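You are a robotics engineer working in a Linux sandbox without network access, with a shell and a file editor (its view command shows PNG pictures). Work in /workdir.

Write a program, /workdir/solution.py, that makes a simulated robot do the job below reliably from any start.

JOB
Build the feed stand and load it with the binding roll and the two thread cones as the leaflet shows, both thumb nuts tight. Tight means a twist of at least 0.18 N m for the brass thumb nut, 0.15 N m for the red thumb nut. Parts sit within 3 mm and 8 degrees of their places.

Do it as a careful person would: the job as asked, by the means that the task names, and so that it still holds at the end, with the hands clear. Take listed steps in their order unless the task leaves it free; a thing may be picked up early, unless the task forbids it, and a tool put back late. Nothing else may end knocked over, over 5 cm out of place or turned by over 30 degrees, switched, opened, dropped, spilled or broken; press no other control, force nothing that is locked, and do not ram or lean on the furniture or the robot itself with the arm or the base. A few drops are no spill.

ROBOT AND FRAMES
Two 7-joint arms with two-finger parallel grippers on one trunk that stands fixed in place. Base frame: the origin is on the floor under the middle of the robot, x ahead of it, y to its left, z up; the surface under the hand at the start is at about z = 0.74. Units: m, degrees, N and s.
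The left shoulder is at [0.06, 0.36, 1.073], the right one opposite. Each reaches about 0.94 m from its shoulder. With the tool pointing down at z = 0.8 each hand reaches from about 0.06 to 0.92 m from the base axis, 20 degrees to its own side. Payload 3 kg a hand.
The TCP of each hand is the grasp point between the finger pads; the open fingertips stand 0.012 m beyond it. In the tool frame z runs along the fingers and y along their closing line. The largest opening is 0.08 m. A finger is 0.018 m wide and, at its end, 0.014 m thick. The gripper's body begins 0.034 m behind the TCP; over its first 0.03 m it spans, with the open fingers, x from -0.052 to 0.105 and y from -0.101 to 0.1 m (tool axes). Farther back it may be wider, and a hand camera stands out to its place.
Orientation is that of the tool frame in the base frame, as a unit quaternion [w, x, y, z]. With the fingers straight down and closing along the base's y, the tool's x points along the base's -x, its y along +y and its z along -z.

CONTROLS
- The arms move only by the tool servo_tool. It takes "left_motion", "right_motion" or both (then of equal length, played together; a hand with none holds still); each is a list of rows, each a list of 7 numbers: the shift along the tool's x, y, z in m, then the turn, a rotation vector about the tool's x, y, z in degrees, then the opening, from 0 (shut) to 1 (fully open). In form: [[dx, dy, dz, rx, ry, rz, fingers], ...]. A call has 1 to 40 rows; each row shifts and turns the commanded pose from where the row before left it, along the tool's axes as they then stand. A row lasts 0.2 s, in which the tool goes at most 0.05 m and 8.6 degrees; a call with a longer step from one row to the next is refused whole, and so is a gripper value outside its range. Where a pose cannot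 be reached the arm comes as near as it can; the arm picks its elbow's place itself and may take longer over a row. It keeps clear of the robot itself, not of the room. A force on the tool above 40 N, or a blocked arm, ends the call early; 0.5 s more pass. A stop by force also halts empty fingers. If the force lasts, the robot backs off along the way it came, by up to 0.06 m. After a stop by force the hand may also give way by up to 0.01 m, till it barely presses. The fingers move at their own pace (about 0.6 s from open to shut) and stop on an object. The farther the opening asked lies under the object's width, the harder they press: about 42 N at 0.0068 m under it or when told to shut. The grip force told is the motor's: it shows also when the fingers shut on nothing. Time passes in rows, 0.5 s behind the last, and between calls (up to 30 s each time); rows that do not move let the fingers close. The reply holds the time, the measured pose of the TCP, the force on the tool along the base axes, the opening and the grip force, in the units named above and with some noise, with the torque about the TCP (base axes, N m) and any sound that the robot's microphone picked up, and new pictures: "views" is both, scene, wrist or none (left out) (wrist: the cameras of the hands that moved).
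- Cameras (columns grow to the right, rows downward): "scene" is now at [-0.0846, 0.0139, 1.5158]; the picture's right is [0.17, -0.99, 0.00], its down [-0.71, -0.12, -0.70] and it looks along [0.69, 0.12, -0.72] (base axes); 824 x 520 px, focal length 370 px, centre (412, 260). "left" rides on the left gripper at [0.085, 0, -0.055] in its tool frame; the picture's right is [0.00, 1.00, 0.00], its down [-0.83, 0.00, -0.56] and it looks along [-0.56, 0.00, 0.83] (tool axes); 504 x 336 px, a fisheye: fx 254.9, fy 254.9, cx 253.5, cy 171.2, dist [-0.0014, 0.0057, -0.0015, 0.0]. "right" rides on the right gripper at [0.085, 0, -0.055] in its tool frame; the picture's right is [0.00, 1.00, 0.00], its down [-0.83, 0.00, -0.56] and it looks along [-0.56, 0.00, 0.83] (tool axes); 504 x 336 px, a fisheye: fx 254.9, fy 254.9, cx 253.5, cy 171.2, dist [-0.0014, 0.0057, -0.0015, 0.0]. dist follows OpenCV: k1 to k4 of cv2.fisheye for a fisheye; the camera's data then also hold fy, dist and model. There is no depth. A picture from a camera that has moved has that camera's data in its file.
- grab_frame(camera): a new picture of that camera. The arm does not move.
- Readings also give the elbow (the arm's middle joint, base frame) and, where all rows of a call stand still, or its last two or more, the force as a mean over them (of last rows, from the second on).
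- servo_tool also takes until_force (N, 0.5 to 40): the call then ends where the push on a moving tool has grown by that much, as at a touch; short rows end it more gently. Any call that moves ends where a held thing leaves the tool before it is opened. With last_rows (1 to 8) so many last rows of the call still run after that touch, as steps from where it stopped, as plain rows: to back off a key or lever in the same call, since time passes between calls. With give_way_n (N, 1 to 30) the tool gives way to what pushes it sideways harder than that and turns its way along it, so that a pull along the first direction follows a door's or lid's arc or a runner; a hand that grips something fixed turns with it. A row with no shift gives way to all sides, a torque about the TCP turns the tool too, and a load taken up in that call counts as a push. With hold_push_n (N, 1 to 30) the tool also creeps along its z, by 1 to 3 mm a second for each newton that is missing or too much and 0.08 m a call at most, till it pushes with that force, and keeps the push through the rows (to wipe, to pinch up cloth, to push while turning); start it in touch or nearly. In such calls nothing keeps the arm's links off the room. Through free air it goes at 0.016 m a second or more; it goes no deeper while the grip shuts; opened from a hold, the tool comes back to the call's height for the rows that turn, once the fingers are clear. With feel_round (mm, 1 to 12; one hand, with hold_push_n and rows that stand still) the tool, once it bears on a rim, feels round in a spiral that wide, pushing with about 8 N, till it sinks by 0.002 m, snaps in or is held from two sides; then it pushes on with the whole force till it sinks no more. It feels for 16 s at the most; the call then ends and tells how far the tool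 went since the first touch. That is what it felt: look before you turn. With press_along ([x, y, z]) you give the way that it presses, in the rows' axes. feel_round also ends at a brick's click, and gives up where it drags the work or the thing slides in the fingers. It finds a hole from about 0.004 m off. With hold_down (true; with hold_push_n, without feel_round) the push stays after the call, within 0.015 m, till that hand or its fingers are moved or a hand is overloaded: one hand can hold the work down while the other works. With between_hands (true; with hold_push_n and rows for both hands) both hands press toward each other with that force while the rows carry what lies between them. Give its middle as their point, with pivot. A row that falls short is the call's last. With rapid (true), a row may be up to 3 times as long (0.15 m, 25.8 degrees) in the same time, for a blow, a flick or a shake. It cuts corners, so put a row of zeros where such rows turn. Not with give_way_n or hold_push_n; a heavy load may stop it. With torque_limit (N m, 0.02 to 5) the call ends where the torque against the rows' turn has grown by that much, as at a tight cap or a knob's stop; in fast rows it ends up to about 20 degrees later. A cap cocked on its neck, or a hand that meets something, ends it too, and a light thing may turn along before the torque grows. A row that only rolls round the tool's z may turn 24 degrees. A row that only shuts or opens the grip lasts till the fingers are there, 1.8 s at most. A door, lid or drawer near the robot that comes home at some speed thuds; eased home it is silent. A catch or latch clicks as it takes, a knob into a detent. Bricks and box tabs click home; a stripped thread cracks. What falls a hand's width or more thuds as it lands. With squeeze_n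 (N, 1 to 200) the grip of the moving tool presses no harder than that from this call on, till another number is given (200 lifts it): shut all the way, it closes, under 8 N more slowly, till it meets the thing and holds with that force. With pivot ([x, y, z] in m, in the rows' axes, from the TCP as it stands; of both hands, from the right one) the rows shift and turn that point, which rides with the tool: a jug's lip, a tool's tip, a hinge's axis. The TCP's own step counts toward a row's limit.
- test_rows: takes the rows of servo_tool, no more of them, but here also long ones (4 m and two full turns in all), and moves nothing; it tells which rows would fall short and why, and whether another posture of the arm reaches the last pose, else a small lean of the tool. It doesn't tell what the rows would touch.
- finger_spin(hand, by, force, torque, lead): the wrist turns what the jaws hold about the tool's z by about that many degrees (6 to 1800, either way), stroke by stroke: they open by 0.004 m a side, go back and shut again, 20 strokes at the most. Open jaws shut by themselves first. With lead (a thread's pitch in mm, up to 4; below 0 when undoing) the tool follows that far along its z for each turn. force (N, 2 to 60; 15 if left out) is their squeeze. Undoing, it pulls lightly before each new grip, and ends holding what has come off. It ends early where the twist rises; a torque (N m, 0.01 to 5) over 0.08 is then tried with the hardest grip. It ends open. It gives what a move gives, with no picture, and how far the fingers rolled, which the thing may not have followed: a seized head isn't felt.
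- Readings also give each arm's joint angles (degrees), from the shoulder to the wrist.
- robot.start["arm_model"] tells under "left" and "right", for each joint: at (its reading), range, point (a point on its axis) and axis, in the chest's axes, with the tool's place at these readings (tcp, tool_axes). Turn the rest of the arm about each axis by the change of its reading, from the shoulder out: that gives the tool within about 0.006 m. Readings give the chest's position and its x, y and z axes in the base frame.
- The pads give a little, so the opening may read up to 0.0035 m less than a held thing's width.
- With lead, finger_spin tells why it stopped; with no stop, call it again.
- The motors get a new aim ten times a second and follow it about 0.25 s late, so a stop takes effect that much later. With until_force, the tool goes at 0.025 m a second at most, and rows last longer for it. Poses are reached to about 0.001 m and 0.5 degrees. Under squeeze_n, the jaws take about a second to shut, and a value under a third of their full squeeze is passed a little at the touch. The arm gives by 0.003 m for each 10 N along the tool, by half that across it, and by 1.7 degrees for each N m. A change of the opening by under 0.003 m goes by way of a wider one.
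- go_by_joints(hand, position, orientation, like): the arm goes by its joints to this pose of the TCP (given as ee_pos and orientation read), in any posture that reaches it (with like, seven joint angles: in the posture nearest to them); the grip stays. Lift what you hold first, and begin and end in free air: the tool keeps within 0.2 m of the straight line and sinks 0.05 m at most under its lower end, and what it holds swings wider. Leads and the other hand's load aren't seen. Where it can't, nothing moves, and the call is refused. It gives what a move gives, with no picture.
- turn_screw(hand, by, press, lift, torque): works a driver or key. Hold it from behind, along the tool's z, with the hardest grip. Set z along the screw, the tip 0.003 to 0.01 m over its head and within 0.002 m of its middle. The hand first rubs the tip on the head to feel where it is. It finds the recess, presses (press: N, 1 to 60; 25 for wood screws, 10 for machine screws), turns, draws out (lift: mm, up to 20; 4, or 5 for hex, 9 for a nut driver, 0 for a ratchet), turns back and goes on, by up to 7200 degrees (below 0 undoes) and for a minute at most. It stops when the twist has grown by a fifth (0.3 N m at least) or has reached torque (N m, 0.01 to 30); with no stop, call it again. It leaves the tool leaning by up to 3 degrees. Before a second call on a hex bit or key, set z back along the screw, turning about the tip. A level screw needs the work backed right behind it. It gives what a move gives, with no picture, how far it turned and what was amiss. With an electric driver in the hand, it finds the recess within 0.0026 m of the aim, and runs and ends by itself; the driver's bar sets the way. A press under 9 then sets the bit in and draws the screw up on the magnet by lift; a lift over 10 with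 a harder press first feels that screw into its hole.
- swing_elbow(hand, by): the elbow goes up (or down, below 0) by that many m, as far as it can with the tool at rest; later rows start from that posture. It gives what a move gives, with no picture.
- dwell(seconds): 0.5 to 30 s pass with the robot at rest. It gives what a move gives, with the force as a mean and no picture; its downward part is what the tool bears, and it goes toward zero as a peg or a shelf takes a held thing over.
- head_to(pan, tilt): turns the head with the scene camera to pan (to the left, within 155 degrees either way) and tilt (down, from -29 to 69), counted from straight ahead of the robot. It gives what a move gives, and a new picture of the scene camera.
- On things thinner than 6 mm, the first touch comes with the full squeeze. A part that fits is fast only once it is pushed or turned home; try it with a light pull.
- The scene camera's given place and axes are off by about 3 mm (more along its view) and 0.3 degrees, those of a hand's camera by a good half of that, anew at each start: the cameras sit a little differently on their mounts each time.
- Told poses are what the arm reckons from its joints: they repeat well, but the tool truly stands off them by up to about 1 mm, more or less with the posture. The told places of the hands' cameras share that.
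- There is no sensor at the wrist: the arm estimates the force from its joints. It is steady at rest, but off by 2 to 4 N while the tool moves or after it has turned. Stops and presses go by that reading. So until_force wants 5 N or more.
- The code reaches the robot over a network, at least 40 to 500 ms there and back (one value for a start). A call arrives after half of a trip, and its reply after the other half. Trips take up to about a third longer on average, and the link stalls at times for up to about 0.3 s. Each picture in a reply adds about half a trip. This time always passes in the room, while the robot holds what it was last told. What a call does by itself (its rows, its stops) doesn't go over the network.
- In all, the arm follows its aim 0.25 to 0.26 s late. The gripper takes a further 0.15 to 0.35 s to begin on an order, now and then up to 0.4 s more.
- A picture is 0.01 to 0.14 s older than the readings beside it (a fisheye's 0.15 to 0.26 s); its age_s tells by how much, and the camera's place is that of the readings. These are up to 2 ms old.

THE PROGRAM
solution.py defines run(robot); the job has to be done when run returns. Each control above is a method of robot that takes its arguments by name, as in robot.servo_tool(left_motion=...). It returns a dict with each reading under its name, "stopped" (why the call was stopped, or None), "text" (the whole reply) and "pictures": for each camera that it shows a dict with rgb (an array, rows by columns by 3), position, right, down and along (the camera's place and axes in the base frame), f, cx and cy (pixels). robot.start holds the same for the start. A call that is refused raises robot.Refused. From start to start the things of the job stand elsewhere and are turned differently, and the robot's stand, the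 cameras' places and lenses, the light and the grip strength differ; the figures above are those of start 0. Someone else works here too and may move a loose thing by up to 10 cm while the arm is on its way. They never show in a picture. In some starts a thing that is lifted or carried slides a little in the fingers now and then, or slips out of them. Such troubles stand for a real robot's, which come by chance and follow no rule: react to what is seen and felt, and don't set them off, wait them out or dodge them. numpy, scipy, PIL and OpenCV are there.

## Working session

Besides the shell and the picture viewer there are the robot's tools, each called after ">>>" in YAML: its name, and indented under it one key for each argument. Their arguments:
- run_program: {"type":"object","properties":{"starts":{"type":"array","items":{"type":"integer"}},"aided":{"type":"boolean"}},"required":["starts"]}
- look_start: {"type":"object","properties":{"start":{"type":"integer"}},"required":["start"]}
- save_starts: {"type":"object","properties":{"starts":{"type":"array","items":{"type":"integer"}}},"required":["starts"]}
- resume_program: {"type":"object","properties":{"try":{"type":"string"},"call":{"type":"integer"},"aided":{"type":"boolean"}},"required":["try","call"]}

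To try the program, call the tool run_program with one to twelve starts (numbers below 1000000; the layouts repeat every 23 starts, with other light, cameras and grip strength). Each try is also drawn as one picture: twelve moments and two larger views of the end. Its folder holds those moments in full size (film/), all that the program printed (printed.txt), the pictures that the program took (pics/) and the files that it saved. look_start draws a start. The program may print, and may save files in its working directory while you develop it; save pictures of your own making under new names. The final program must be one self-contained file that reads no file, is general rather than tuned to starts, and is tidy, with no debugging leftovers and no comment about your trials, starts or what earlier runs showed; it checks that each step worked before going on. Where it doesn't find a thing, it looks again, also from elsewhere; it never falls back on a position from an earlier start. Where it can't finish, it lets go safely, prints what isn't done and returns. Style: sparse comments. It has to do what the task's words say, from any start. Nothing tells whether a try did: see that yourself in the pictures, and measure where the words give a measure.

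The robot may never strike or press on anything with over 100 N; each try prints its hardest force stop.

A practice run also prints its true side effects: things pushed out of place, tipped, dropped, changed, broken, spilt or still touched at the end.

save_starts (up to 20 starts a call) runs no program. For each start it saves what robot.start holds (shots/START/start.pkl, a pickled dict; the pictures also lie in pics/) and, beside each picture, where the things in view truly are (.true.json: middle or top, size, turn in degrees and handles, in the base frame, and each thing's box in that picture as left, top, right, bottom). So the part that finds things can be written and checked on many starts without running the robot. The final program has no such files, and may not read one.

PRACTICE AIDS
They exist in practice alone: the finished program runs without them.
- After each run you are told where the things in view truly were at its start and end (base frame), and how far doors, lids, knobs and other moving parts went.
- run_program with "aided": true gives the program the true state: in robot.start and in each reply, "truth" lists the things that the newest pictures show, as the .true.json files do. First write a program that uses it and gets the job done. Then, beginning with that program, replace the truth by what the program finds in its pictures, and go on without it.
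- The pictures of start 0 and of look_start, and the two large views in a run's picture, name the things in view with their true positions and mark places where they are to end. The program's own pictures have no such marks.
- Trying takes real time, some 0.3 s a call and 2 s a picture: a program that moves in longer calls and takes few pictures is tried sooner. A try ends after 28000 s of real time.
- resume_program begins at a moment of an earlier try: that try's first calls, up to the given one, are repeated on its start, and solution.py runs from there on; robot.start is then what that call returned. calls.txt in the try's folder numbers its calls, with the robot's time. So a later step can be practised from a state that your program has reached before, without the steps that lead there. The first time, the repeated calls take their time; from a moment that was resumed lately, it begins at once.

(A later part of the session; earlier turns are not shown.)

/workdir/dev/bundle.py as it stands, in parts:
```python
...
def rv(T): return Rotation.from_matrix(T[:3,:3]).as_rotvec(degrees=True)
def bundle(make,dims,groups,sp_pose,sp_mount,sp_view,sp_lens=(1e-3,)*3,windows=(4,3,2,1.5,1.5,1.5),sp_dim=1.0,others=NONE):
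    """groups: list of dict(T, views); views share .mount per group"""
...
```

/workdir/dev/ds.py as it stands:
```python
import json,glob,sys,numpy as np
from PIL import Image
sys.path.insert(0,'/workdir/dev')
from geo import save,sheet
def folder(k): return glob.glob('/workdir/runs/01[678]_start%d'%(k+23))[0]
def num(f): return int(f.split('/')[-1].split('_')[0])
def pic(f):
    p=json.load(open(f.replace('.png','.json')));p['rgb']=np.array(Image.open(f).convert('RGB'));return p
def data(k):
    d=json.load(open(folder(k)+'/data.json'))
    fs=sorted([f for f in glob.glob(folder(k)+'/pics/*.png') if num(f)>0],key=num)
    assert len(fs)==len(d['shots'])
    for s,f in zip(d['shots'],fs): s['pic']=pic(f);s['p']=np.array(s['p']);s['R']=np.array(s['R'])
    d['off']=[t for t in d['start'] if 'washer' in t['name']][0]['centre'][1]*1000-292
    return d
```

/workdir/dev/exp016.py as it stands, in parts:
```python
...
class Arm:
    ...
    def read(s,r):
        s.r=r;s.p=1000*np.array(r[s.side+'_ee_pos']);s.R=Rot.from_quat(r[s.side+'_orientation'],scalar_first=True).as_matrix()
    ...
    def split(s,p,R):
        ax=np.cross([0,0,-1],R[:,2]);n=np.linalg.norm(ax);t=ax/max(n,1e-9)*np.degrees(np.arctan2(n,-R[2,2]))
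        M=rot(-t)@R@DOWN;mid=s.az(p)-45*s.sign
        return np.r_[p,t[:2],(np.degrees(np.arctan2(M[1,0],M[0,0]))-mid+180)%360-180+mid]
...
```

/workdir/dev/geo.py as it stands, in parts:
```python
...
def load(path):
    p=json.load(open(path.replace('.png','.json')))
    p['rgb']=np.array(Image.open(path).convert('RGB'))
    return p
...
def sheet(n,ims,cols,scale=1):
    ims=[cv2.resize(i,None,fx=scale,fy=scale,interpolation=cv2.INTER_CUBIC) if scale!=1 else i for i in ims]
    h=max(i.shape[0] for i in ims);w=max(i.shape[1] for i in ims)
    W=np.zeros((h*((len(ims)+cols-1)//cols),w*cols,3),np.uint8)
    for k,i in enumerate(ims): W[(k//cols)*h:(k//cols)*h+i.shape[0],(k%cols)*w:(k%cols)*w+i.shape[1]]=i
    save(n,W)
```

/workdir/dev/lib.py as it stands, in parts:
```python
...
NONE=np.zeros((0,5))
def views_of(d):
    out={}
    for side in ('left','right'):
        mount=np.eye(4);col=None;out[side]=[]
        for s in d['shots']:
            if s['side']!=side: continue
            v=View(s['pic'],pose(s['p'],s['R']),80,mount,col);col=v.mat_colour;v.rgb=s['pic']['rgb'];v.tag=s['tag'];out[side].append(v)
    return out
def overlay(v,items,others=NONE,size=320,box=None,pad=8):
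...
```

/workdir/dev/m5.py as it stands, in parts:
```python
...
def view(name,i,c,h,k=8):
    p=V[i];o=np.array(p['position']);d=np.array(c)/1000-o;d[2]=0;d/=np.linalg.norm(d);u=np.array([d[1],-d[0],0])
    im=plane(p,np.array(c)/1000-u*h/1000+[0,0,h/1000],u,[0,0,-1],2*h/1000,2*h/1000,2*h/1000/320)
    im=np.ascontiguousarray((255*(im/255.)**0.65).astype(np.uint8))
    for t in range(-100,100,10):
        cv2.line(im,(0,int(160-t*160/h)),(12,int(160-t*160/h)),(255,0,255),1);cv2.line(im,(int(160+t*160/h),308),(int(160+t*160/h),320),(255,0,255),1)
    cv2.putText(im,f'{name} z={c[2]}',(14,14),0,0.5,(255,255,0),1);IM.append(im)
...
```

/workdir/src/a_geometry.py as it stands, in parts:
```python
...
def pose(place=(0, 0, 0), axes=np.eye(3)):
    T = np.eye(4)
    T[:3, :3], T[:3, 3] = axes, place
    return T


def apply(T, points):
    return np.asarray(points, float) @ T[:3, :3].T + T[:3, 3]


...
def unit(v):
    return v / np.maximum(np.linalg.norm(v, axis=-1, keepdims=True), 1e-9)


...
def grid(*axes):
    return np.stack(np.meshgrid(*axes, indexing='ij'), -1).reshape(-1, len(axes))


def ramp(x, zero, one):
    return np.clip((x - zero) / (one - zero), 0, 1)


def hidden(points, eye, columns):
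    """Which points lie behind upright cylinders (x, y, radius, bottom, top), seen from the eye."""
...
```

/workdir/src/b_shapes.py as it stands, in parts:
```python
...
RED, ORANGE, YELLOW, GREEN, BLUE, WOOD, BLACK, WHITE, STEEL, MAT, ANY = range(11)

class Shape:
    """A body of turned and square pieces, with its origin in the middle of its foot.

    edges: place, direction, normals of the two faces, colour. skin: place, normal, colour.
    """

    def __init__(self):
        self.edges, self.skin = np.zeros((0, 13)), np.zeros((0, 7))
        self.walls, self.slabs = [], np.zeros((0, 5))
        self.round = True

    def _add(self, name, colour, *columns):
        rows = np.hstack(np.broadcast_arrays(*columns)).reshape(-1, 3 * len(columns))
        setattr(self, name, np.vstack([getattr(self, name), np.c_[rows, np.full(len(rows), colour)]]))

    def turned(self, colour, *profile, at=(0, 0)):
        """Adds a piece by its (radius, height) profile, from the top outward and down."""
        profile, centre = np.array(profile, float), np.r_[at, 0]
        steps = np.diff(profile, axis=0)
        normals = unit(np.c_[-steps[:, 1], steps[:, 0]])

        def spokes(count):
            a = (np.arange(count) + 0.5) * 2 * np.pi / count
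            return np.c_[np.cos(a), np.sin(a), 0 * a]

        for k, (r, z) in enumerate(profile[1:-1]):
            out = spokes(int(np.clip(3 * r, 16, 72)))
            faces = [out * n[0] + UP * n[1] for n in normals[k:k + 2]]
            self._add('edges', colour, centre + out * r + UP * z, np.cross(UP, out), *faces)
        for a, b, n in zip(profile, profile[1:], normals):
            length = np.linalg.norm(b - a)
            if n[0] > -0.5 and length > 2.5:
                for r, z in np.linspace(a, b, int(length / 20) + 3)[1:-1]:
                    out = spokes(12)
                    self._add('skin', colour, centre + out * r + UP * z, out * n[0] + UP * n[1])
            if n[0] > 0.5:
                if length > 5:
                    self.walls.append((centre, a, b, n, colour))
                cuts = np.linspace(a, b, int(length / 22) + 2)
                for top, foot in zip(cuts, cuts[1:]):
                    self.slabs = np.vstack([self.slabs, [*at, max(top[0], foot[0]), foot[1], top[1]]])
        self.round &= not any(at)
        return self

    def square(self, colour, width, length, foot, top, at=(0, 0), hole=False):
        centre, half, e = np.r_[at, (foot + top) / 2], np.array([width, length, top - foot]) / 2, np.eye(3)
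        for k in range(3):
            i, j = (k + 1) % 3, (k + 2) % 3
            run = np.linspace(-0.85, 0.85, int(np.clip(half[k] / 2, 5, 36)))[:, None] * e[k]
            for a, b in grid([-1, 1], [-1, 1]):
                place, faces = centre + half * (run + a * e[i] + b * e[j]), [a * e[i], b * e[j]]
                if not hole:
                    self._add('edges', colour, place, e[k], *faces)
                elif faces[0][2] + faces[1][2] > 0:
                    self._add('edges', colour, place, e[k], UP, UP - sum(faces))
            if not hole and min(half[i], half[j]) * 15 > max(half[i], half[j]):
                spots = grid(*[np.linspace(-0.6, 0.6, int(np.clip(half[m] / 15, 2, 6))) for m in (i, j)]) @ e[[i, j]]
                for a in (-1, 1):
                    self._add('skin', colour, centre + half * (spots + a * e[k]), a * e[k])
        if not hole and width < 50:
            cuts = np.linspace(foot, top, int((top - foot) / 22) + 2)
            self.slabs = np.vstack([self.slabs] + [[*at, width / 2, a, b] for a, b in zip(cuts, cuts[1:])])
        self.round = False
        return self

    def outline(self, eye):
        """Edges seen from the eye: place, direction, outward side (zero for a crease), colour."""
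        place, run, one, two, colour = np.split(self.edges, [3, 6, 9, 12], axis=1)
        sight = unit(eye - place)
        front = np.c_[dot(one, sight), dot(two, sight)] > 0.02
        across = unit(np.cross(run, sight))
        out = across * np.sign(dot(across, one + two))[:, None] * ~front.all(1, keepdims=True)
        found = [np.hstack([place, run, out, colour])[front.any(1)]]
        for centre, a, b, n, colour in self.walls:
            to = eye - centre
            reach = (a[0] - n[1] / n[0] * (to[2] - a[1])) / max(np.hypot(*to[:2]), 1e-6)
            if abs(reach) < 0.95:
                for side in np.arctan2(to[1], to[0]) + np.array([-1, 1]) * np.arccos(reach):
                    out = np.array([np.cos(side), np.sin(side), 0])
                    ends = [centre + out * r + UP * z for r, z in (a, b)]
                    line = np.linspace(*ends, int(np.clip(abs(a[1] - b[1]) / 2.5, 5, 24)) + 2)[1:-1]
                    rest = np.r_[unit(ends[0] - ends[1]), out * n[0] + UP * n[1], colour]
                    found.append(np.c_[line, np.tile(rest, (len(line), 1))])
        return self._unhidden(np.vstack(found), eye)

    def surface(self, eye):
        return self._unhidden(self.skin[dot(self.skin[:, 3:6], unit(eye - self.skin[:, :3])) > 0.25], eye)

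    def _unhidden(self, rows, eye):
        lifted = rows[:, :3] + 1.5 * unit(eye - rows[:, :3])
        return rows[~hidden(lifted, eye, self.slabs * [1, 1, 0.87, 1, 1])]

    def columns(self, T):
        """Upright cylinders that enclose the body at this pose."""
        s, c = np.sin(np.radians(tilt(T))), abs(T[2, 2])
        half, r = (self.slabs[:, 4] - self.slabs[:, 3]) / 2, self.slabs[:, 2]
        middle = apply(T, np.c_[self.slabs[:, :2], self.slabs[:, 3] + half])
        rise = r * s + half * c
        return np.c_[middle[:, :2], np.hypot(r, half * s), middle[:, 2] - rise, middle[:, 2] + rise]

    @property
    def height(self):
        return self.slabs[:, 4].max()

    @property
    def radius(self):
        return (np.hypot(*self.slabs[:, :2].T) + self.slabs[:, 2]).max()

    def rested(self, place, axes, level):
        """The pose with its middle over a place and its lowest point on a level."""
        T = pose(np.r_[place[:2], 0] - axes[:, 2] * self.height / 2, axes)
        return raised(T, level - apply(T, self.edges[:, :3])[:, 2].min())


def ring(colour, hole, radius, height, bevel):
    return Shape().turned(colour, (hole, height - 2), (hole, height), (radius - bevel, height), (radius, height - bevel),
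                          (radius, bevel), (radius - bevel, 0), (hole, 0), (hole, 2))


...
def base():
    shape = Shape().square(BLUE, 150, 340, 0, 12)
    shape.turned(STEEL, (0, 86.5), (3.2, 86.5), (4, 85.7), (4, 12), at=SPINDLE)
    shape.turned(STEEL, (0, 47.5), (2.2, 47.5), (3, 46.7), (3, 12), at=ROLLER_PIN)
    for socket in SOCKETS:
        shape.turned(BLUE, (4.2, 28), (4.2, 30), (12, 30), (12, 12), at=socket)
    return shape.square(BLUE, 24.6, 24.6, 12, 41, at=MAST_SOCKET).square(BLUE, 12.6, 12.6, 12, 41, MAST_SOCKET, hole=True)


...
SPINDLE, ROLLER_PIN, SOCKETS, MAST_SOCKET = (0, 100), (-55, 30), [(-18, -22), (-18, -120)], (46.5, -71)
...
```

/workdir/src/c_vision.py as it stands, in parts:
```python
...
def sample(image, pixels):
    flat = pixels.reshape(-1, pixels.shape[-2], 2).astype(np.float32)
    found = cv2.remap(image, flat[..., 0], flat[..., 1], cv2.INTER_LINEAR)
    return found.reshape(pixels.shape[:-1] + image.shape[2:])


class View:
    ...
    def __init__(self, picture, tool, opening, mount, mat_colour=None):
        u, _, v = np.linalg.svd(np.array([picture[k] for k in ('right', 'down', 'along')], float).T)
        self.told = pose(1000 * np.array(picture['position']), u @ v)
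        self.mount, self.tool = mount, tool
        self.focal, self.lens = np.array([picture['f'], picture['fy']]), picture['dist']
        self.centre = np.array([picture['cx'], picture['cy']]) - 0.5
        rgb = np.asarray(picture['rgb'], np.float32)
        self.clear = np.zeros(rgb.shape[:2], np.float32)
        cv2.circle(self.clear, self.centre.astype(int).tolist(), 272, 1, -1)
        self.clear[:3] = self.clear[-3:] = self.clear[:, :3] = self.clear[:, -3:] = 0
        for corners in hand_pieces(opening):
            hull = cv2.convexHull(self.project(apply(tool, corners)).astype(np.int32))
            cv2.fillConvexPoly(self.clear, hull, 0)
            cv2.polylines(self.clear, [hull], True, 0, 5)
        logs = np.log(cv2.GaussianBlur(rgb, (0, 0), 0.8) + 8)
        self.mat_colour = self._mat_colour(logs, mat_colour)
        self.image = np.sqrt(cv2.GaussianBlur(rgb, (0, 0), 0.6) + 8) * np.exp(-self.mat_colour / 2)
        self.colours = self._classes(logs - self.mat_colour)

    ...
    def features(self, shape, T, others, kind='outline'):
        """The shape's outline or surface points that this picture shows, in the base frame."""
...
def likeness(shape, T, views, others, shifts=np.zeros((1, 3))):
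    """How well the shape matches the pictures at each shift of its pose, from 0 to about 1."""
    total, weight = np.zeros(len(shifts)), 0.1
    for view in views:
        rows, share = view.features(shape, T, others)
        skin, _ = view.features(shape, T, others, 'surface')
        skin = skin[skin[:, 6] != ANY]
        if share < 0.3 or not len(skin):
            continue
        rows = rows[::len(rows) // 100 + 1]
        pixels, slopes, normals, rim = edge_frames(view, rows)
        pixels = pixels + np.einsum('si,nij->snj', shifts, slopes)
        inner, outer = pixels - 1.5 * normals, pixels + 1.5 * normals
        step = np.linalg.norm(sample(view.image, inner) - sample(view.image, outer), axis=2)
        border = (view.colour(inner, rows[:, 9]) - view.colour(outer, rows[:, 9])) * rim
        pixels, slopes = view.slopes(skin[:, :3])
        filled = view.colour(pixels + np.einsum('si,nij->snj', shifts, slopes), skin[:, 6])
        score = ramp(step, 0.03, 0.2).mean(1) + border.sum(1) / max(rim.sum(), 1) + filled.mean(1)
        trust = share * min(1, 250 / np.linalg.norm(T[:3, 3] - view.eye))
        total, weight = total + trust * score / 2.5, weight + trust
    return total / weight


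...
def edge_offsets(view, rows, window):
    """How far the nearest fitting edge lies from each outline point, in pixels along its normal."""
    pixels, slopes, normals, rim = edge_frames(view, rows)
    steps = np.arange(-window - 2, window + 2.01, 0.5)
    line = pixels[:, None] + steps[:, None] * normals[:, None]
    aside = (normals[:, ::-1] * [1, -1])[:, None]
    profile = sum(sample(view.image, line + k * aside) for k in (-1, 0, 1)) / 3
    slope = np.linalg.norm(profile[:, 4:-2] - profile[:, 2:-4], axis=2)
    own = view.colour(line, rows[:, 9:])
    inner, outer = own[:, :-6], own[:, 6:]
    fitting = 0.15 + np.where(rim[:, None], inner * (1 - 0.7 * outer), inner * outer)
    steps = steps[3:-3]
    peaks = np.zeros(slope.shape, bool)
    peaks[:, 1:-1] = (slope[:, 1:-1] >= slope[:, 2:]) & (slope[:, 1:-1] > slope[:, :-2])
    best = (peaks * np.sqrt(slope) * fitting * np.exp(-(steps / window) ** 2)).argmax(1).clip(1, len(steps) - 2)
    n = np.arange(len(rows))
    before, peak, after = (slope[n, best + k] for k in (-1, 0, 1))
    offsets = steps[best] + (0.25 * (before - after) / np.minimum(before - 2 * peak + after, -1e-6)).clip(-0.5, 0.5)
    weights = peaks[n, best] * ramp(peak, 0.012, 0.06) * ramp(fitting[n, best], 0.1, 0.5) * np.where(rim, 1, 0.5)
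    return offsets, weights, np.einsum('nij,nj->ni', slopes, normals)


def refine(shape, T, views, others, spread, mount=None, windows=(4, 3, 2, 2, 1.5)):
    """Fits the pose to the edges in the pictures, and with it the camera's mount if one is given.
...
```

```bash
cd /workdir; python - <<'E'
s=open('src/b_shapes.py').read()
a=s.index('class Shape');b=s.index('    def surface')
s=s[:a]+'''class Shape:
    """A body of turned and square pieces, with its origin in the middle of its foot.

    edges: place, direction, normals of the two faces, rounding, colour. skin: place, normal, colour.
    """

    def __init__(self):
        self.edges, self.skin = np.zeros((0, 14)), np.zeros((0, 7))
        self.walls, self.slabs = [], np.zeros((0, 5))
        self.round = True

    def _add(self, name, vectors, *numbers):
        rows = np.hstack(np.broadcast_arrays(*vectors))
        setattr(self, name, np.vstack([getattr(self, name), np.c_[rows, np.tile(numbers, (len(rows), 1))]]))

    def turned(self, colour, *profile, at=(0, 0)):
        """Adds a piece by its profile of (radius, height, rounding), from the top outward and down."""
        rounding = [(*corner, 0)[2] for corner in profile]
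        profile, centre = np.array([corner[:2] for corner in profile], float), np.r_[at, 0]
        steps = np.diff(profile, axis=0)
        normals = unit(np.c_[-steps[:, 1], steps[:, 0]])

        def spokes(count):
            a = (np.arange(count) + 0.5) * 2 * np.pi / count
            return np.c_[np.cos(a), np.sin(a), 0 * a]

        for k, (r, z) in enumerate(profile[1:-1]):
            out = spokes(int(np.clip(3 * r + 0.5, 20, 72)))
            faces = [out * n[0] + UP * n[1] for n in normals[k:k + 2]]
            self._add('edges', [centre + out * r + UP * z, np.cross(UP, out), *faces], rounding[k + 1], colour)
        for a, b, n in zip(profile, profile[1:], normals):
            length = np.linalg.norm(b - a)
            if n[0] > -0.5 and length > 2.5:
                for r, z in np.linspace(a, b, int(length / 20) + 3)[1:-1]:
                    out = spokes(12)
                    self._add('skin', [centre + out * r + UP * z, out * n[0] + UP * n[1]], colour)
            if n[0] > 0.5:
                if length > 5:
                    self.walls.append((centre, a, b, n, colour))
                cuts = np.linspace(a, b, int(length / 22) + 2)
                for top, foot in zip(cuts, cuts[1:]):
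                    self.slabs = np.vstack([self.slabs, [*at, max(top[0], foot[0]), foot[1], top[1]]])
        self.round &= not any(at)
        return self

    def square(self, colour, width, length, foot, top, rounding=0, at=(0, 0), hole=False):
        centre, half, e = np.r_[at, (foot + top) / 2], np.array([width, length, top - foot]) / 2, np.eye(3)
        for k in range(3):
            i, j = (k + 1) % 3, (k + 2) % 3
            run = np.linspace(-0.85, 0.85, int(np.clip(half[k] / 2, 6, 36)))[:, None] * e[k]
            for a, b in grid([-1, 1], [-1, 1]):
                place, faces = centre + half * (run + a * e[i] + b * e[j]), [a * e[i], b * e[j]]
                if not hole:
                    self._add('edges', [place, e[k], *faces], rounding, colour)
                elif faces[0][2] + faces[1][2] > 0:
                    self._add('edges', [place, e[k], UP, UP - sum(faces)], rounding, colour)
            if not hole and min(half[i], half[j]) * 15 > max(half[i], half[j]):
                spots = grid(*[np.linspace(-0.6, 0.6, int(np.clip(half[m] / 15, 2, 6))) for m in (i, j)]) @ e[[i, j]]
                for a in (-1, 1):
                    self._add('skin', [centre + half * (spots + a * e[k]), a * e[k]], colour)
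        if not hole and width < 50:
            cuts = np.linspace(foot, top, int((top - foot) / 22) + 2)
            self.slabs = np.vstack([self.slabs] + [[*at, width / 2, a, b] for a, b in zip(cuts, cuts[1:])])
        self.round = False
        return self

    def outline(self, eye):
        """Edges seen from the eye: place, direction, outward side (zero for a crease), colour."""
        place, run, one, two, rounding, colour = np.split(self.edges, [3, 6, 9, 12, 13], axis=1)
        sight = unit(eye - place)
        front = np.c_[dot(one, sight), dot(two, sight)] > 0.02
        across, crease = unit(np.cross(run, sight)), front.all(1, keepdims=True)
        out = across * np.sign(dot(across, one + two))[:, None] * ~crease
        place = place + rounding * (out + crease * unit(one + two) - (one + two) / (1 + dot(one, two))[:, None])
        found = [np.hstack([place, run, out, colour])[front.any(1)]]
        for centre, a, b, n, colour in self.walls:
            to = eye - centre
            reach = (a[0] - n[1] / n[0] * (to[2] - a[1])) / max(np.hypot(*to[:2]), 1e-6)
            if abs(reach) < 0.95:
                for side in np.arctan2(to[1], to[0]) + np.array([-1, 1]) * np.arccos(reach):
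                    out = np.array([np.cos(side), np.sin(side), 0])
                    ends = [centre + out * r + UP * z for r, z in (a, b)]
                    line = np.linspace(*ends, int(np.clip(abs(a[1] - b[1]) / 2.5 + 0.1, 5, 24)) + 2)[1:-1]
                    rest = np.r_[unit(ends[0] - ends[1]), out * n[0] + UP * n[1], colour]
                    found.append(np.c_[line, np.tile(rest, (len(line), 1))])
        return self._unhidden(np.vstack(found), eye)

'''+s[b:]
s=s.replace("12, 41, MAST_SOCKET, hole=True","12, 41, at=MAST_SOCKET, hole=True")
open('src/b_shapes.py','w').write(s)
E
cd dev; cat > t5.py <<'E'
from bundle import *
def make(w,l,top,bv,zs,rs,bs,xs,ys,zt,zp,rp,xp,yp,xa,ya,yb,zk,rk,bk,hk,xm,ym,wm,hm,zm,bm,foot):
    shape = Shape().square(BLUE, w, l, foot, top,bv)
    shape.turned(STEEL, (0, zs), (rs, zs,bs), (rs, zt),(0,zt), at=(xs,ys)).turned(BLUE,(4,zt-2),(4,12),at=(xs,ys))
    shape.turned(STEEL, (0, zp), (rp, zp,bs), (rp, zp-1.5), at=(xp,yp)).turned(BLUE,(3,zp-2),(3,12),at=(xp,yp))
    for socket in ((xa,ya),(xa,yb)):
        shape.turned(BLUE, (hk, zk-2), (hk, zk,0.3), (rk, zk,bk), (rk, 12), at=socket)
    return shape.square(BLUE, wm, wm, 12, zm,bm, at=(xm,ym)).square(BLUE, hm, hm, 12, zm,0.3, (xm,ym), hole=True)
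dims=dict(w=150,l=340,top=12,bv=1.5,zs=86.5,rs=4,bs=1,xs=0,ys=100,zt=70,zp=48,rp=3,xp=-56,yp=30,xa=-18.3,ya=-22.4,yb=-120.6,zk=30,rk=12,bk=.8,hk=3.8,xm=46,ym=-71.4,wm=24.4,hm=12.5,zm=42,bm=.7,foot=0)
G=[]
for k in range(23):
    d=data(k);V=views_of(d)
    for side in V:
        vs=V[side][5:];T,_=refine(make(**dims),pose([695,60+d['off'],752]),vs,NONE,[2,2,2,.1,.1,.3],vs[0].mount,windows=(6,4,3))
        vs[0].mount[:]=np.eye(4) if abs(vs[0].mount[:3,3]).max()<1.5 else vs[0].mount
        G.append(dict(T=pose([695,60+d['off'],752]),views=vs,m0=vs[0].mount.copy()))
r=bundle(make,dims,G,[.7,.7,.7,.1,.1,.1],[1.2,1.2,1.2,.2,.2,.2],[.25,.25,.25,.06,.06,.06],windows=(5,4,3,2,1.5,1.5,1.5))
X=np.array([g['x'] for g in G]);print(X.mean(0).round(2),X.std(0).round(2))
M=np.array([np.r_[g['views'][0].mount[:3,3],rv(g['views'][0].mount)] for g in G]);print(M.mean(0).round(2),M.std(0).round(2))
b=make(**r);g=G[0];vs=g['views'];T=g['T'];ims=[]
for v in (vs[4],vs[5],G[1]['views'][4]):
    for at,z in ((SPINDLE,80),(SOCKETS[0],24),(MAST_SOCKET,30),(ROLLER_PIN,35)):
        T=G[0]['T'] if len(ims)<8 else G[1]['T']
        ims.append(overlay(v,[(b,T)],size=350,box=apply(T,np.r_[at,z]+grid(*[[-12,12]]*3))))
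sheet('a',ims,4)
E
time python t5.py
```

```text
  median miss 0.288 share 0.78 {'w': 150.12, 'l': 340.58, 'top': 12.75, 'bv': 5.06, 'zs': 87.08, 'rs': 4.06, 'bs': 3.56, 'xs': -0.16, 'ys': 100.07, 'zt': 69.58, 'zp': 46.34, 'rp': 3.26, 'xp': -56.27, 'yp': 29.96, 'xa': -18.42, 'ya': -22.46, 'yb': -120.75, 'zk': 29.07, 'rk': 11.74, 'bk': 0.19, 'hk': 3.54, 'xm': 45.87, 'ym': -71.34, 'wm': 23.79, 'hm': 12.16, 'zm': 41.46, 'bm': -0.52, 'foot': 0.8}
[ 0.03  0.1   0.17 -0.02  0.    0.01  0.11 -0.2   0.49 -0.02 -0.01 -0.01
  0.    0.    0.  ] [0.68 0.73 0.32 0.07 0.05 0.05 0.61 0.58 0.96 0.06 0.11 0.11 0.   0.
 0.  ]
[ 0.41 -0.25  0.15 -0.02 -0.07 -0.01] [0.93 1.04 2.   0.08 0.1  0.12]
real	2m57.793s
user	2m51.805s
sys	0m5.966s
```

View /workdir/pics/a.png

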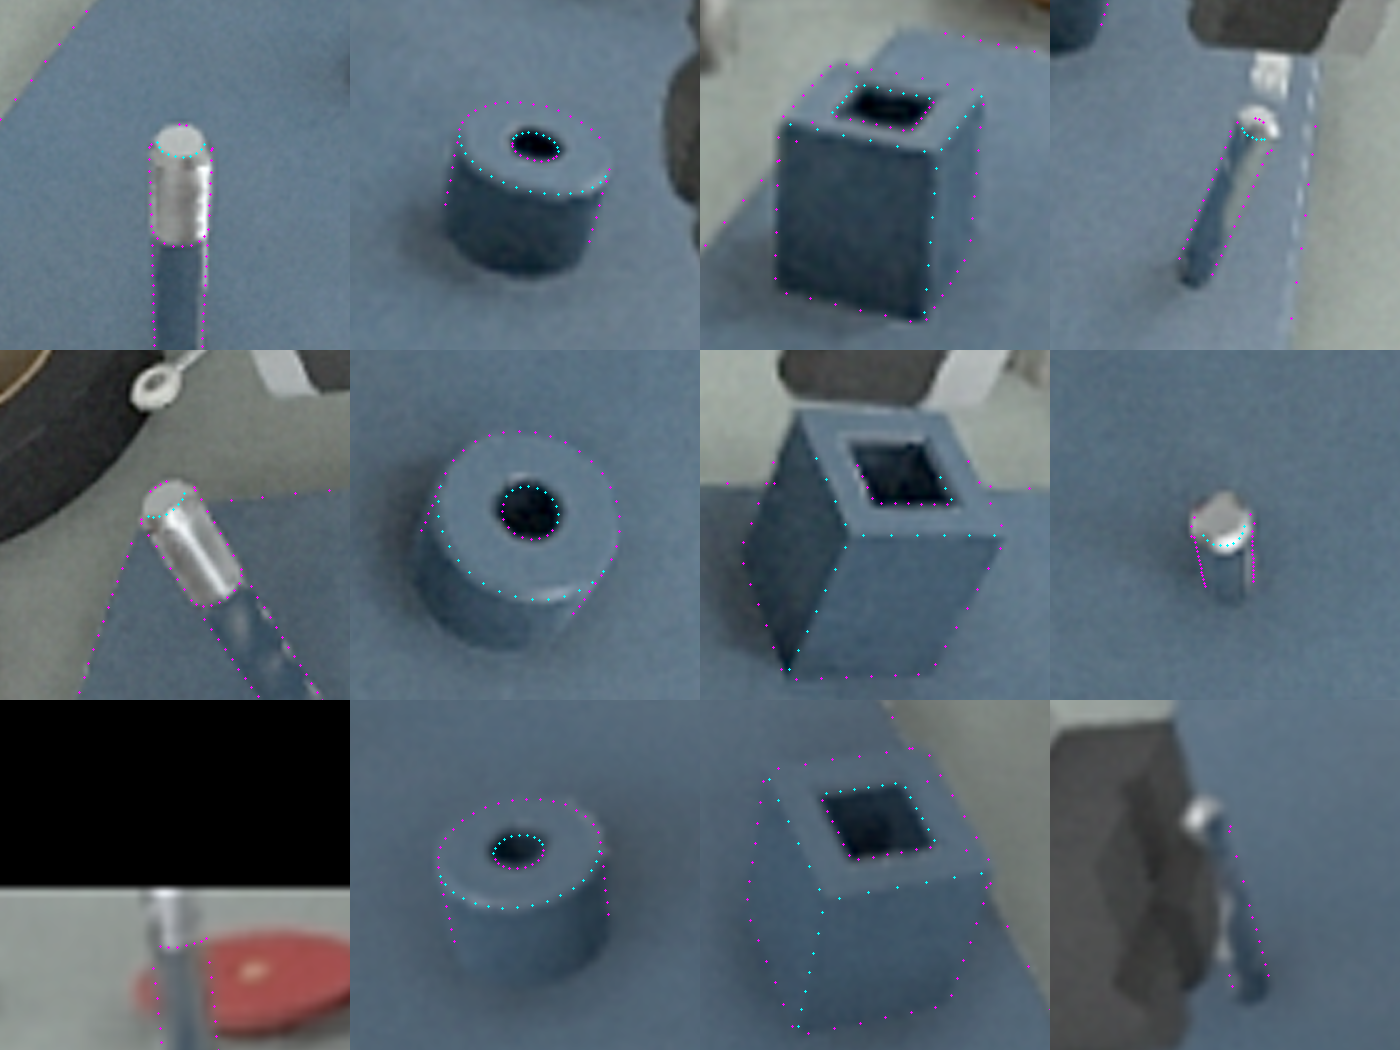

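```bash
cd /workdir; python - <<'E'
s=open('src/c_vision.py').read()
s=s.replace("self.image = np.sqrt(cv2.GaussianBlur(rgb, (0, 0), 0.6) + 8) * np.exp(-self.mat_colour / 2)","self.image = (cv2.GaussianBlur(rgb, (0, 0), 0.6) + 8) * np.exp(-self.mat_colour)")
s=s.replace("step = np.linalg.norm(sample(view.image, inner) - sample(view.image, outer), axis=2)","step = np.linalg.norm(np.sqrt(sample(view.image, inner)) - np.sqrt(sample(view.image, outer)), axis=2)")
s=s.replace("""    best = (peaks * np.sqrt(slope) * fitting""","""    contrast = slope / np.sqrt(profile[:, 3:-3].mean(2)) / 2
    best = (peaks * np.sqrt(contrast) * fitting""")
s=s.replace("ramp(peak, 0.012, 0.06)","ramp(contrast[n, best], 0.012, 0.06)")
open('src/c_vision.py','w').write(s)
s=open('src/b_shapes.py').read()
s=s.replace("lifted = rows[:, :3] + 1.5 * unit(eye - rows[:, :3])\n        return rows[~hidden(lifted, eye, self.slabs * [1, 1, 0.87, 1, 1])]","lifted = rows[:, :3] + 1.5 * unit(eye - rows[:, :3])\n        return rows[~hidden(lifted, eye, self.cores)]")
s=s.replace("self.walls, self.slabs = [], np.zeros((0, 5))","self.walls, self.slabs = [], np.zeros((0, 5))")
s=s.replace("    @property\n    def height","    @property\n    def cores(self):\n        return self.slabs * [1, 1, 0.85, 1, 1] - [0, 0, 0.5, 0, 0.5]\n\n    @property\n    def height")
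open('src/b_shapes.py','w').write(s)
E
cd dev; cat > t6.py <<'E'
from lib import *
ims=[]
for n,box in ((130,(0,130,150,330)),(130,(0,130,0,180)),(20,(150,330,330,504)),(16,(150,330,0,200)),(40,(156,336,0,180)),(35,(156,336,324,504))):
    p=pic('/workdir/runs/009_start6/pics/%03d_left.png'%n);im=(255*(p['rgb']/255.)**0.7).astype(np.uint8)[::-1,::-1]
    ims.append(cv2.resize(im,None,fx=1.5,fy=1.5,interpolation=cv2.INTER_CUBIC))
sheet('a',ims[:1]+ims[2:5],2)
E
python t6.py
cat > t7.py <<'E'
from bundle import *
exec(open('t5.py').read().split('G=[]')[0].split('\n',1)[1])
dims.update(bv=3,xp=-56.2,yb=-120.6,xm=45.9,zk=29.5,zp=47)
for gam in (1,1.6,2.2):
  for ks in ((0,6),(12,16)):
    G=[]
    for k in ks:
        d=data(k);V=views_of(d)
        for side in V:
            vs=V[side][5:]
            for v in vs: v.image=(cv2.GaussianBlur((v.rgb.astype(np.float32)+8)**gam,(0,0),0.6)*np.exp(-gam*v.mat_colour)).astype(np.float32)
            G.append(dict(T=pose([695,60+d['off'],752]),views=vs))
    print(gam,ks);r=bundle(make,dims,G,[.7,.7,.7,.1,.1,.1],[1.2,1.2,2,.2,.2,.2],[.25,.25,.25,.06,.06,.06],windows=(5,3,2,1.5,1.5),sp_dim=0.3)
E
time python t7.py
```

```text
1 (0, 6)
  median miss 0.246 share 0.81 {'w': 149.71, 'l': 340.14, 'top': 12.1, 'bv': 2.99, 'zs': 86.09, 'rs': 3.96, 'bs': 1.23, 'xs': -0.14, 'ys': 99.88, 'zt': 70.1, 'zp': 47.03, 'rp': 3.11, 'xp': -56.23, 'yp': 29.89, 'xa': -18.38, 'ya': -22.5, 'yb': -120.67, 'zk': 29.63, 'rk': 11.76, 'bk': 0.78, 'hk': 3.98, 'xm': 45.81, 'ym': -71.36, 'wm': 24.24, 'hm': 12.99, 'zm': 42.06, 'bm': 0.31, 'foot': 0.0}
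1 (12, 16)
  median miss 0.272 share 0.77 {'w': 149.83, 'l': 340.17, 'top': 12.09, 'bv': 3.0, 'zs': 86.07, 'rs': 4.01, 'bs': 1.2, 'xs': -0.1, 'ys': 99.98, 'zt': 70.06, 'zp': 47.08, 'rp': 3.12, 'xp': -56.13, 'yp': 29.91, 'xa': -18.35, 'ya': -22.42, 'yb': -120.67, 'zk': 29.62, 'rk': 11.71, 'bk': 0.69, 'hk': 3.85, 'xm': 45.87, 'ym': -71.33, 'wm': 24.28, 'hm': 12.82, 'zm': 42.05, 'bm': 0.38, 'foot': -0.0}
1.6 (0, 6)
  median miss 0.245 share 0.82 {'w': 149.74, 'l': 340.09, 'top': 12.14, 'bv': 3.01, 'zs': 86.08, 'rs': 3.94, 'bs': 1.27, 'xs': -0.11, 'ys': 99.91, 'zt': 70.15, 'zp': 47.01, 'rp': 3.1, 'xp': -56.19, 'yp': 29.92, 'xa': -18.37, 'ya': -22.51, 'yb': -120.66, 'zk': 29.66, 'rk': 11.71, 'bk': 0.8, 'hk': 4.17, 'xm': 45.8, 'ym': -71.36, 'wm': 24.23, 'hm': 13.31, 'zm': 42.1, 'bm': 0.24, 'foot': -0.0}
1.6 (12, 16)
  median miss 0.274 share 0.79 {'w': 149.84, 'l': 340.13, 'top': 12.14, 'bv': 3.01, 'zs': 86.06, 'rs': 3.98, 'bs': 1.24, 'xs': -0.06, 'ys': 100.01, 'zt': 70.09, 'zp': 47.06, 'rp': 3.09, 'xp': -56.07, 'yp': 29.94, 'xa': -18.32, 'ya': -22.47, 'yb': -120.65, 'zk': 29.68, 'rk': 11.65, 'bk': 0.71, 'hk': 4.09, 'xm': 45.87, 'ym': -71.34, 'wm': 24.27, 'hm': 13.22, 'zm': 42.08, 'bm': 0.27, 'foot': -0.0}
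2.2 (0, 6)
  median miss 0.252 share 0.82 {'w': 149.77, 'l': 340.05, 'top': 12.17, 'bv': 3.02, 'zs': 86.09, 'rs': 3.91, 'bs': 1.31, 'xs': -0.09, 'ys': 99.94, 'zt': 70.19, 'zp': 46.99, 'rp': 3.07, 'xp': -56.15, 'yp': 29.93, 'xa': -18.37, 'ya': -22.52, 'yb': -120.66, 'zk': 29.69, 'rk': 11.66, 'bk': 0.79, 'hk': 4.29, 'xm': 45.79, 'ym': -71.36, 'wm': 24.22, 'hm': 13.54, 'zm': 42.12, 'bm': 0.19, 'foot': -0.01}
2.2 (12, 16)
  median miss 0.278 share 0.79 {'w': 149.85, 'l': 340.1, 'top': 12.19, 'bv': 3.02, 'zs': 86.05, 'rs': 3.96, 'bs': 1.29, 'xs': -0.03, 'ys': 100.05, 'zt': 70.14, 'zp': 47.04, 'rp': 3.05, 'xp': -56.03, 'yp': 29.97, 'xa': -18.31, 'ya': -22.49, 'yb': -120.62, 'zk': 29.71, 'rk': 11.58, 'bk': 0.69, 'hk': 4.26, 'xm': 45.87, 'ym': -71.33, 'wm': 24.26, 'hm': 13.49, 'zm': 42.11, 'bm': 0.21, 'foot': -0.0}/workdir/src/c_vision.py:172: RuntimeWarning: divide by zero encountered in divide
  contrast = slope / np.sqrt(profile[:, 3:-3].mean(2)) / 2
/workdir/src/c_vision.py:172: RuntimeWarning: invalid value encountered in divide
  contrast = slope / np.sqrt(profile[:, 3:-3].mean(2)) / 2
/workdir/src/c_vision.py:173: RuntimeWarning: invalid value encountered in multiply
  best = (peaks * np.sqrt(contrast) * fitting * np.exp(-(steps / window) ** 2)).argmax(1).clip(1, len(steps) - 2)

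real	1m24.461s
user	1m23.773s
sys	0m0.675s
```

View /workdir/pics/a.png

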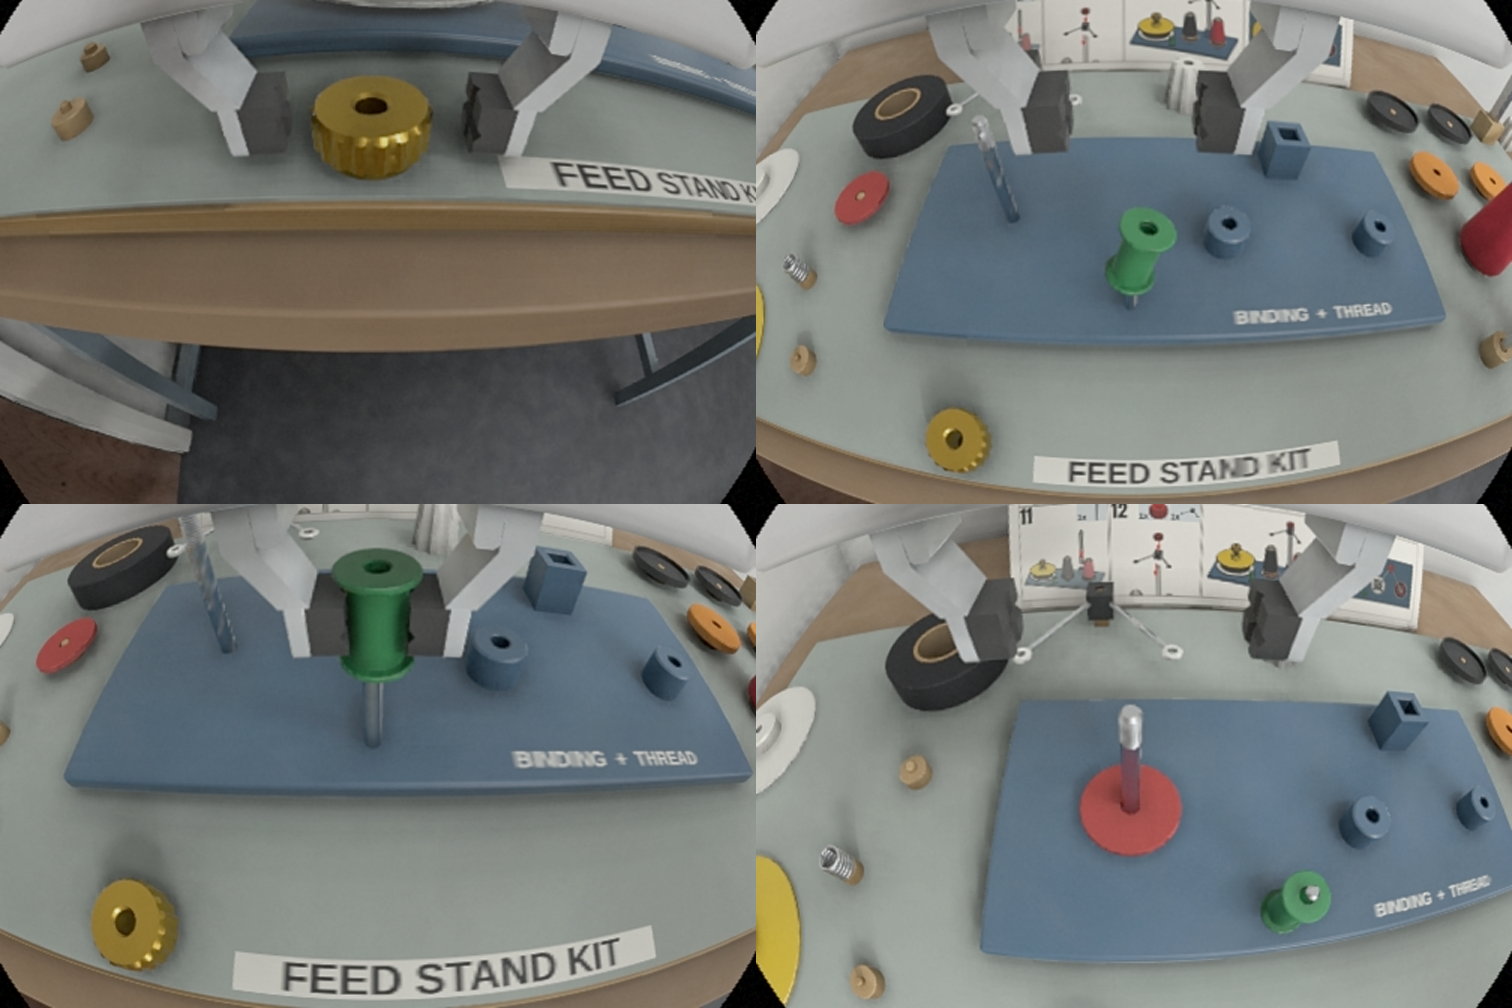

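```bash
cd /workdir
python - <<'E'
s=open('src/b_shapes.py').read()
i=s.index('def ring(colour')
s=s[:i]+'''def ring(colour, hole, radius, height, rounding):
    return Shape().turned(colour, (hole, height - 2), (hole, height), (radius, height, rounding), (radius, 0, rounding),
                          (hole, 0), (hole, 2))


def nut(colour, hole, flat, radius, height):
    bevel = radius - flat
    return Shape().turned(colour, (hole, height - 2), (hole, height), (flat, height), (radius, height - bevel),
                          (radius, bevel), (flat, 0), (hole, 0), (hole, 2))


def flange(colour, hub, flat, height):
    return Shape().turned(colour, (4.4, height - 2), (4.4, height), (flat, height), (hub, height - hub + flat), (hub, 3),
                          (60, 3, 0.6), (60, 0, 0.6), (4.4, 0))


def cone(colour):
    return (Shape().turned(colour, (12, 84), (14.5, 84), (17.5, 80), (26, 8), (22, 3))
            .turned(ANY, (10, 88), (10, 90), (12, 90), (12.5, 84)).turned(ANY, (22, 3), (22, 0), (19, 0), (19, 2)))


def guide():
    shape = Shape().square(BLACK, 20, 20, 0, 22, 0.8).turned(BLACK, (3.3, 20), (3.3, 22), (10, 22))
    for side in (-49, 49):
        shape.turned(WHITE, (2.5, 12), (2.5, 14), (6, 14), (6, 11), (2.5, 11), at=(-64, side))
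    return shape


def base():
    shape = Shape().square(BLUE, 149.8, 340.1, 0, 12.1, 3)
    for at, radius, bright, top in ((SPINDLE, 4, 70, 86.1), (ROLLER_PIN, 3.05, 45.5, 47)):
        shape.turned(STEEL, (0, top), (radius, top, 1.2), (radius, bright), (0, bright), at=at)
        shape.turned(BLUE, (radius, bright - 2), (radius, 12), at=at)
    for at in SOCKETS:
        shape.turned(BLUE, (3.95, 28), (3.95, 29.6, 0.3), (11.75, 29.6, 0.75), (11.75, 12), at=at)
    shape.square(BLUE, 24.25, 24.25, 12, 42, 0.35, MAST_SOCKET)
    return shape.square(BLUE, 12.9, 12.9, 12, 42, 0.3, MAST_SOCKET, hole=True)


TABLE_TOP, MAT_TOP = 740, 752
SPINDLE, ROLLER_PIN, MAST_SOCKET = (-0.1, 100), (-56.2, 29.9), (45.85, -71.35)
SOCKETS = [(-18.4, -22.5), (-18.4, -120.65)]

SHAPES = {
    'base': base(),
    'mat': Shape().square(MAT, 336, 878, 11, 12),
    'yellow flange': flange(YELLOW, 15, 14, 17),
    'white flange': flange(WHITE, 19, 17, 15),
    'roll': Shape().turned(BLACK, (23, 25), (48, 25, 2), (48, 0, 2), (23, 0)).turned(WOOD, (20, 22), (20, 25), (23, 25), (30, 25)),
    'red cone': cone(RED),
    'black cone': cone(BLACK),
    'pad': ring(ORANGE, 4.4, 25.3, 8, 1.2),
    'washer': ring(RED, 4.4, 25, 4, 0.8),
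    'plate': Shape().turned(BLACK, (4.4, 1), (4.4, 3), (28, 3), (28, 8), (30, 8, 0.5), (30, 0, 0.8), (4.4, 0)),
    'roller': Shape().turned(GREEN, (3.4, 28), (3.4, 30), (11, 30, 0.5), (11, 28, 0.5), (8, 28), (8, 2), (11, 2, 0.5), (11, 0, 0.5), (3.4, 0)),
    'holder': Shape().turned(STEEL, (4.4, 38), (4.4, 40), (11.5, 40), (12.8, 37), (16.8, 0), (4.4, 0), (4.4, 2)),
    'brass nut': nut(YELLOW, 4.2, 14, 15.5, 14),
    'red nut': nut(RED, 3.2, 11.3, 12.5, 12),
    'guide': guide(),
    'mast': Shape().square(STEEL, 12, 12, 0, 168, 0.5).turned(STEEL, (0, 180.5), (3, 180.5, 1), (3, 168)),
    'pin': Shape().turned(STEEL, (0, 84), (4, 84, 1.2), (4, 0, 1.2), (0, 0)),
    'spring': Shape().turned(STEEL, (0, 16), (8, 16, 1), (8, 0), (0, 0)),
    'peg': Shape().turned(WOOD, (0, 9), (7.5, 9), (7.5, 0), (0, 0)),
    'cup': Shape().turned(WOOD, (4.3, 12), (4.3, 14), (10, 14), (10, 0), (0, 0)),
    'block': Shape().square(WOOD, 24, 24, 0, 24),
}
'''
open('src/b_shapes.py','w').write(s)
s=open('src/c_vision.py').read()
s=s.replace("np.sqrt(profile[:, 3:-3].mean(2)) / 2","np.sqrt(profile[:, 3:-3].mean(2) + 0.01) / 2")
open('src/c_vision.py','w').write(s)
E
cd dev; cat > t8.py <<'E'
from bundle import *
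import pickle
# calibrate mounts for all layouts, cache
C={}
for k in range(23):
    d=data(k);V=views_of(d)
    for side in V:
        vs=V[side];m=vs[0].mount
        T,sh=refine(SHAPES['base'],pose([697,58+d['off'],752]),vs[4:],NONE,[5,5,1,.1,.1,2],m,windows=(8,6,4,3,2,2,1.5,1.5))
        M,sm=refine(SHAPES['mat'],pose([714,59+d['off'],740]),vs[:4],NONE,[5,5,.1,0,0,1],windows=(6,4,3,2))
        C[k,side]=(m,T)
        if k%3==0: print(k,side,(T[:3,3]-[695,60+d['off'],752]).round(2),rv(T).round(2),round(sh,2),'mount',m[:3,3].round(2),rv(m).round(2),'mat',(M[:3,3]-[714,59+d['off'],740]).round(1),rv(M)[2].round(2),round(sm,2))
pickle.dump(C,open('calib.pkl','wb'))
E
time python t8.py
cat >> lib.py <<'E'
import pickle
def calibrated(k):
    d=data(k);V=views_of(d);C=pickle.load(open('/workdir/dev/calib.pkl','rb'))
    for side in V: V[side][0].mount[:]=C[k,side][0]
    d['base']=C[k,'left'][1];d['bases']={s:C[k,s][1] for s in V}
    return d,V
def rv(T): return Rotation.from_matrix(T[:3,:3]).as_rotvec(degrees=True)
E
cat > t9.py <<'E'
from lib import *
d,V=calibrated(6);o=d['off'];ims=[]
for side,items in (('left',[('guide',(863.5,181,761)),('peg',(863.5,181,752)),('spring',(653,322,761)),('peg',(653,322,752)),('roller',(593,295,761)),('roll',(820,298,752))]),('right',[('cup',(593,-155,752)),('block',(845,-338,752)),('mast',(845,-338,752)),('plate',(835,-168,761)),('holder',(829,45,752)),('red cone',(675,-189,752))])):
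    for n,p in items:
        T=pose(np.array(p)+[0,o,0]);sh=SHAPES[n]
        vs=sorted([v for v in V[side] if v.features(sh,T,NONE)[1]>0.8],key=lambda v:np.linalg.norm(v.eye-T[:3,3]))
        ims+=[overlay(v,[(sh,T)],size=250) for v in vs[:2]]
sheet('a',ims,6)
E
python t9.py
```

```text
Traceback (most recent call last):
  File "/workdir/dev/t8.py", line 10, in <module>
    M,sm=refine(SHAPES['mat'],pose([714,59+d['off'],740]),vs[:4],NONE,[5,5,.1,0,0,1],windows=(6,4,3,2))
         ~~~~~~^^^^^^^^^^^^^^^^^^^^^^^^^^^^^^^^^^^^^^^^^^^^^^^^^^^^^^^^^^^^^^^^^^^^^^^^^^^^^^^^^^^^^^^^
  File "/workdir/src/c_vision.py", line 189, in refine
    middle, found = apply(T, UP * shape.height / 2), []
                                  ^^^^^^^^^^^^
  File "/workdir/src/b_shapes.py", line 115, in height
    return self.slabs[:, 4].max()
           ~~~~~~~~~~~~~~~~~~~~^^
ValueError: zero-size array to reduction operation maximum which has no identity

real	0m1.696s
user	0m1.608s
sys	0m0.270s
Traceback (most recent call last):
  File "/workdir/dev/t9.py", line 2, in <module>
    d,V=calibrated(6);o=d['off'];ims=[]
        ~~~~~~~~~~^^^
  File "/workdir/dev/lib.py", line 30, in calibrated
    d=data(k);V=views_of(d);C=pickle.load(open('/workdir/dev/calib.pkl','rb'))
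                                          ~~~~^^^^^^^^^^^^^^^^^^^^^^^^^^^^^^^
FileNotFoundError: [Errno 2] No such file or directory: '/workdir/dev/calib.pkl'
```

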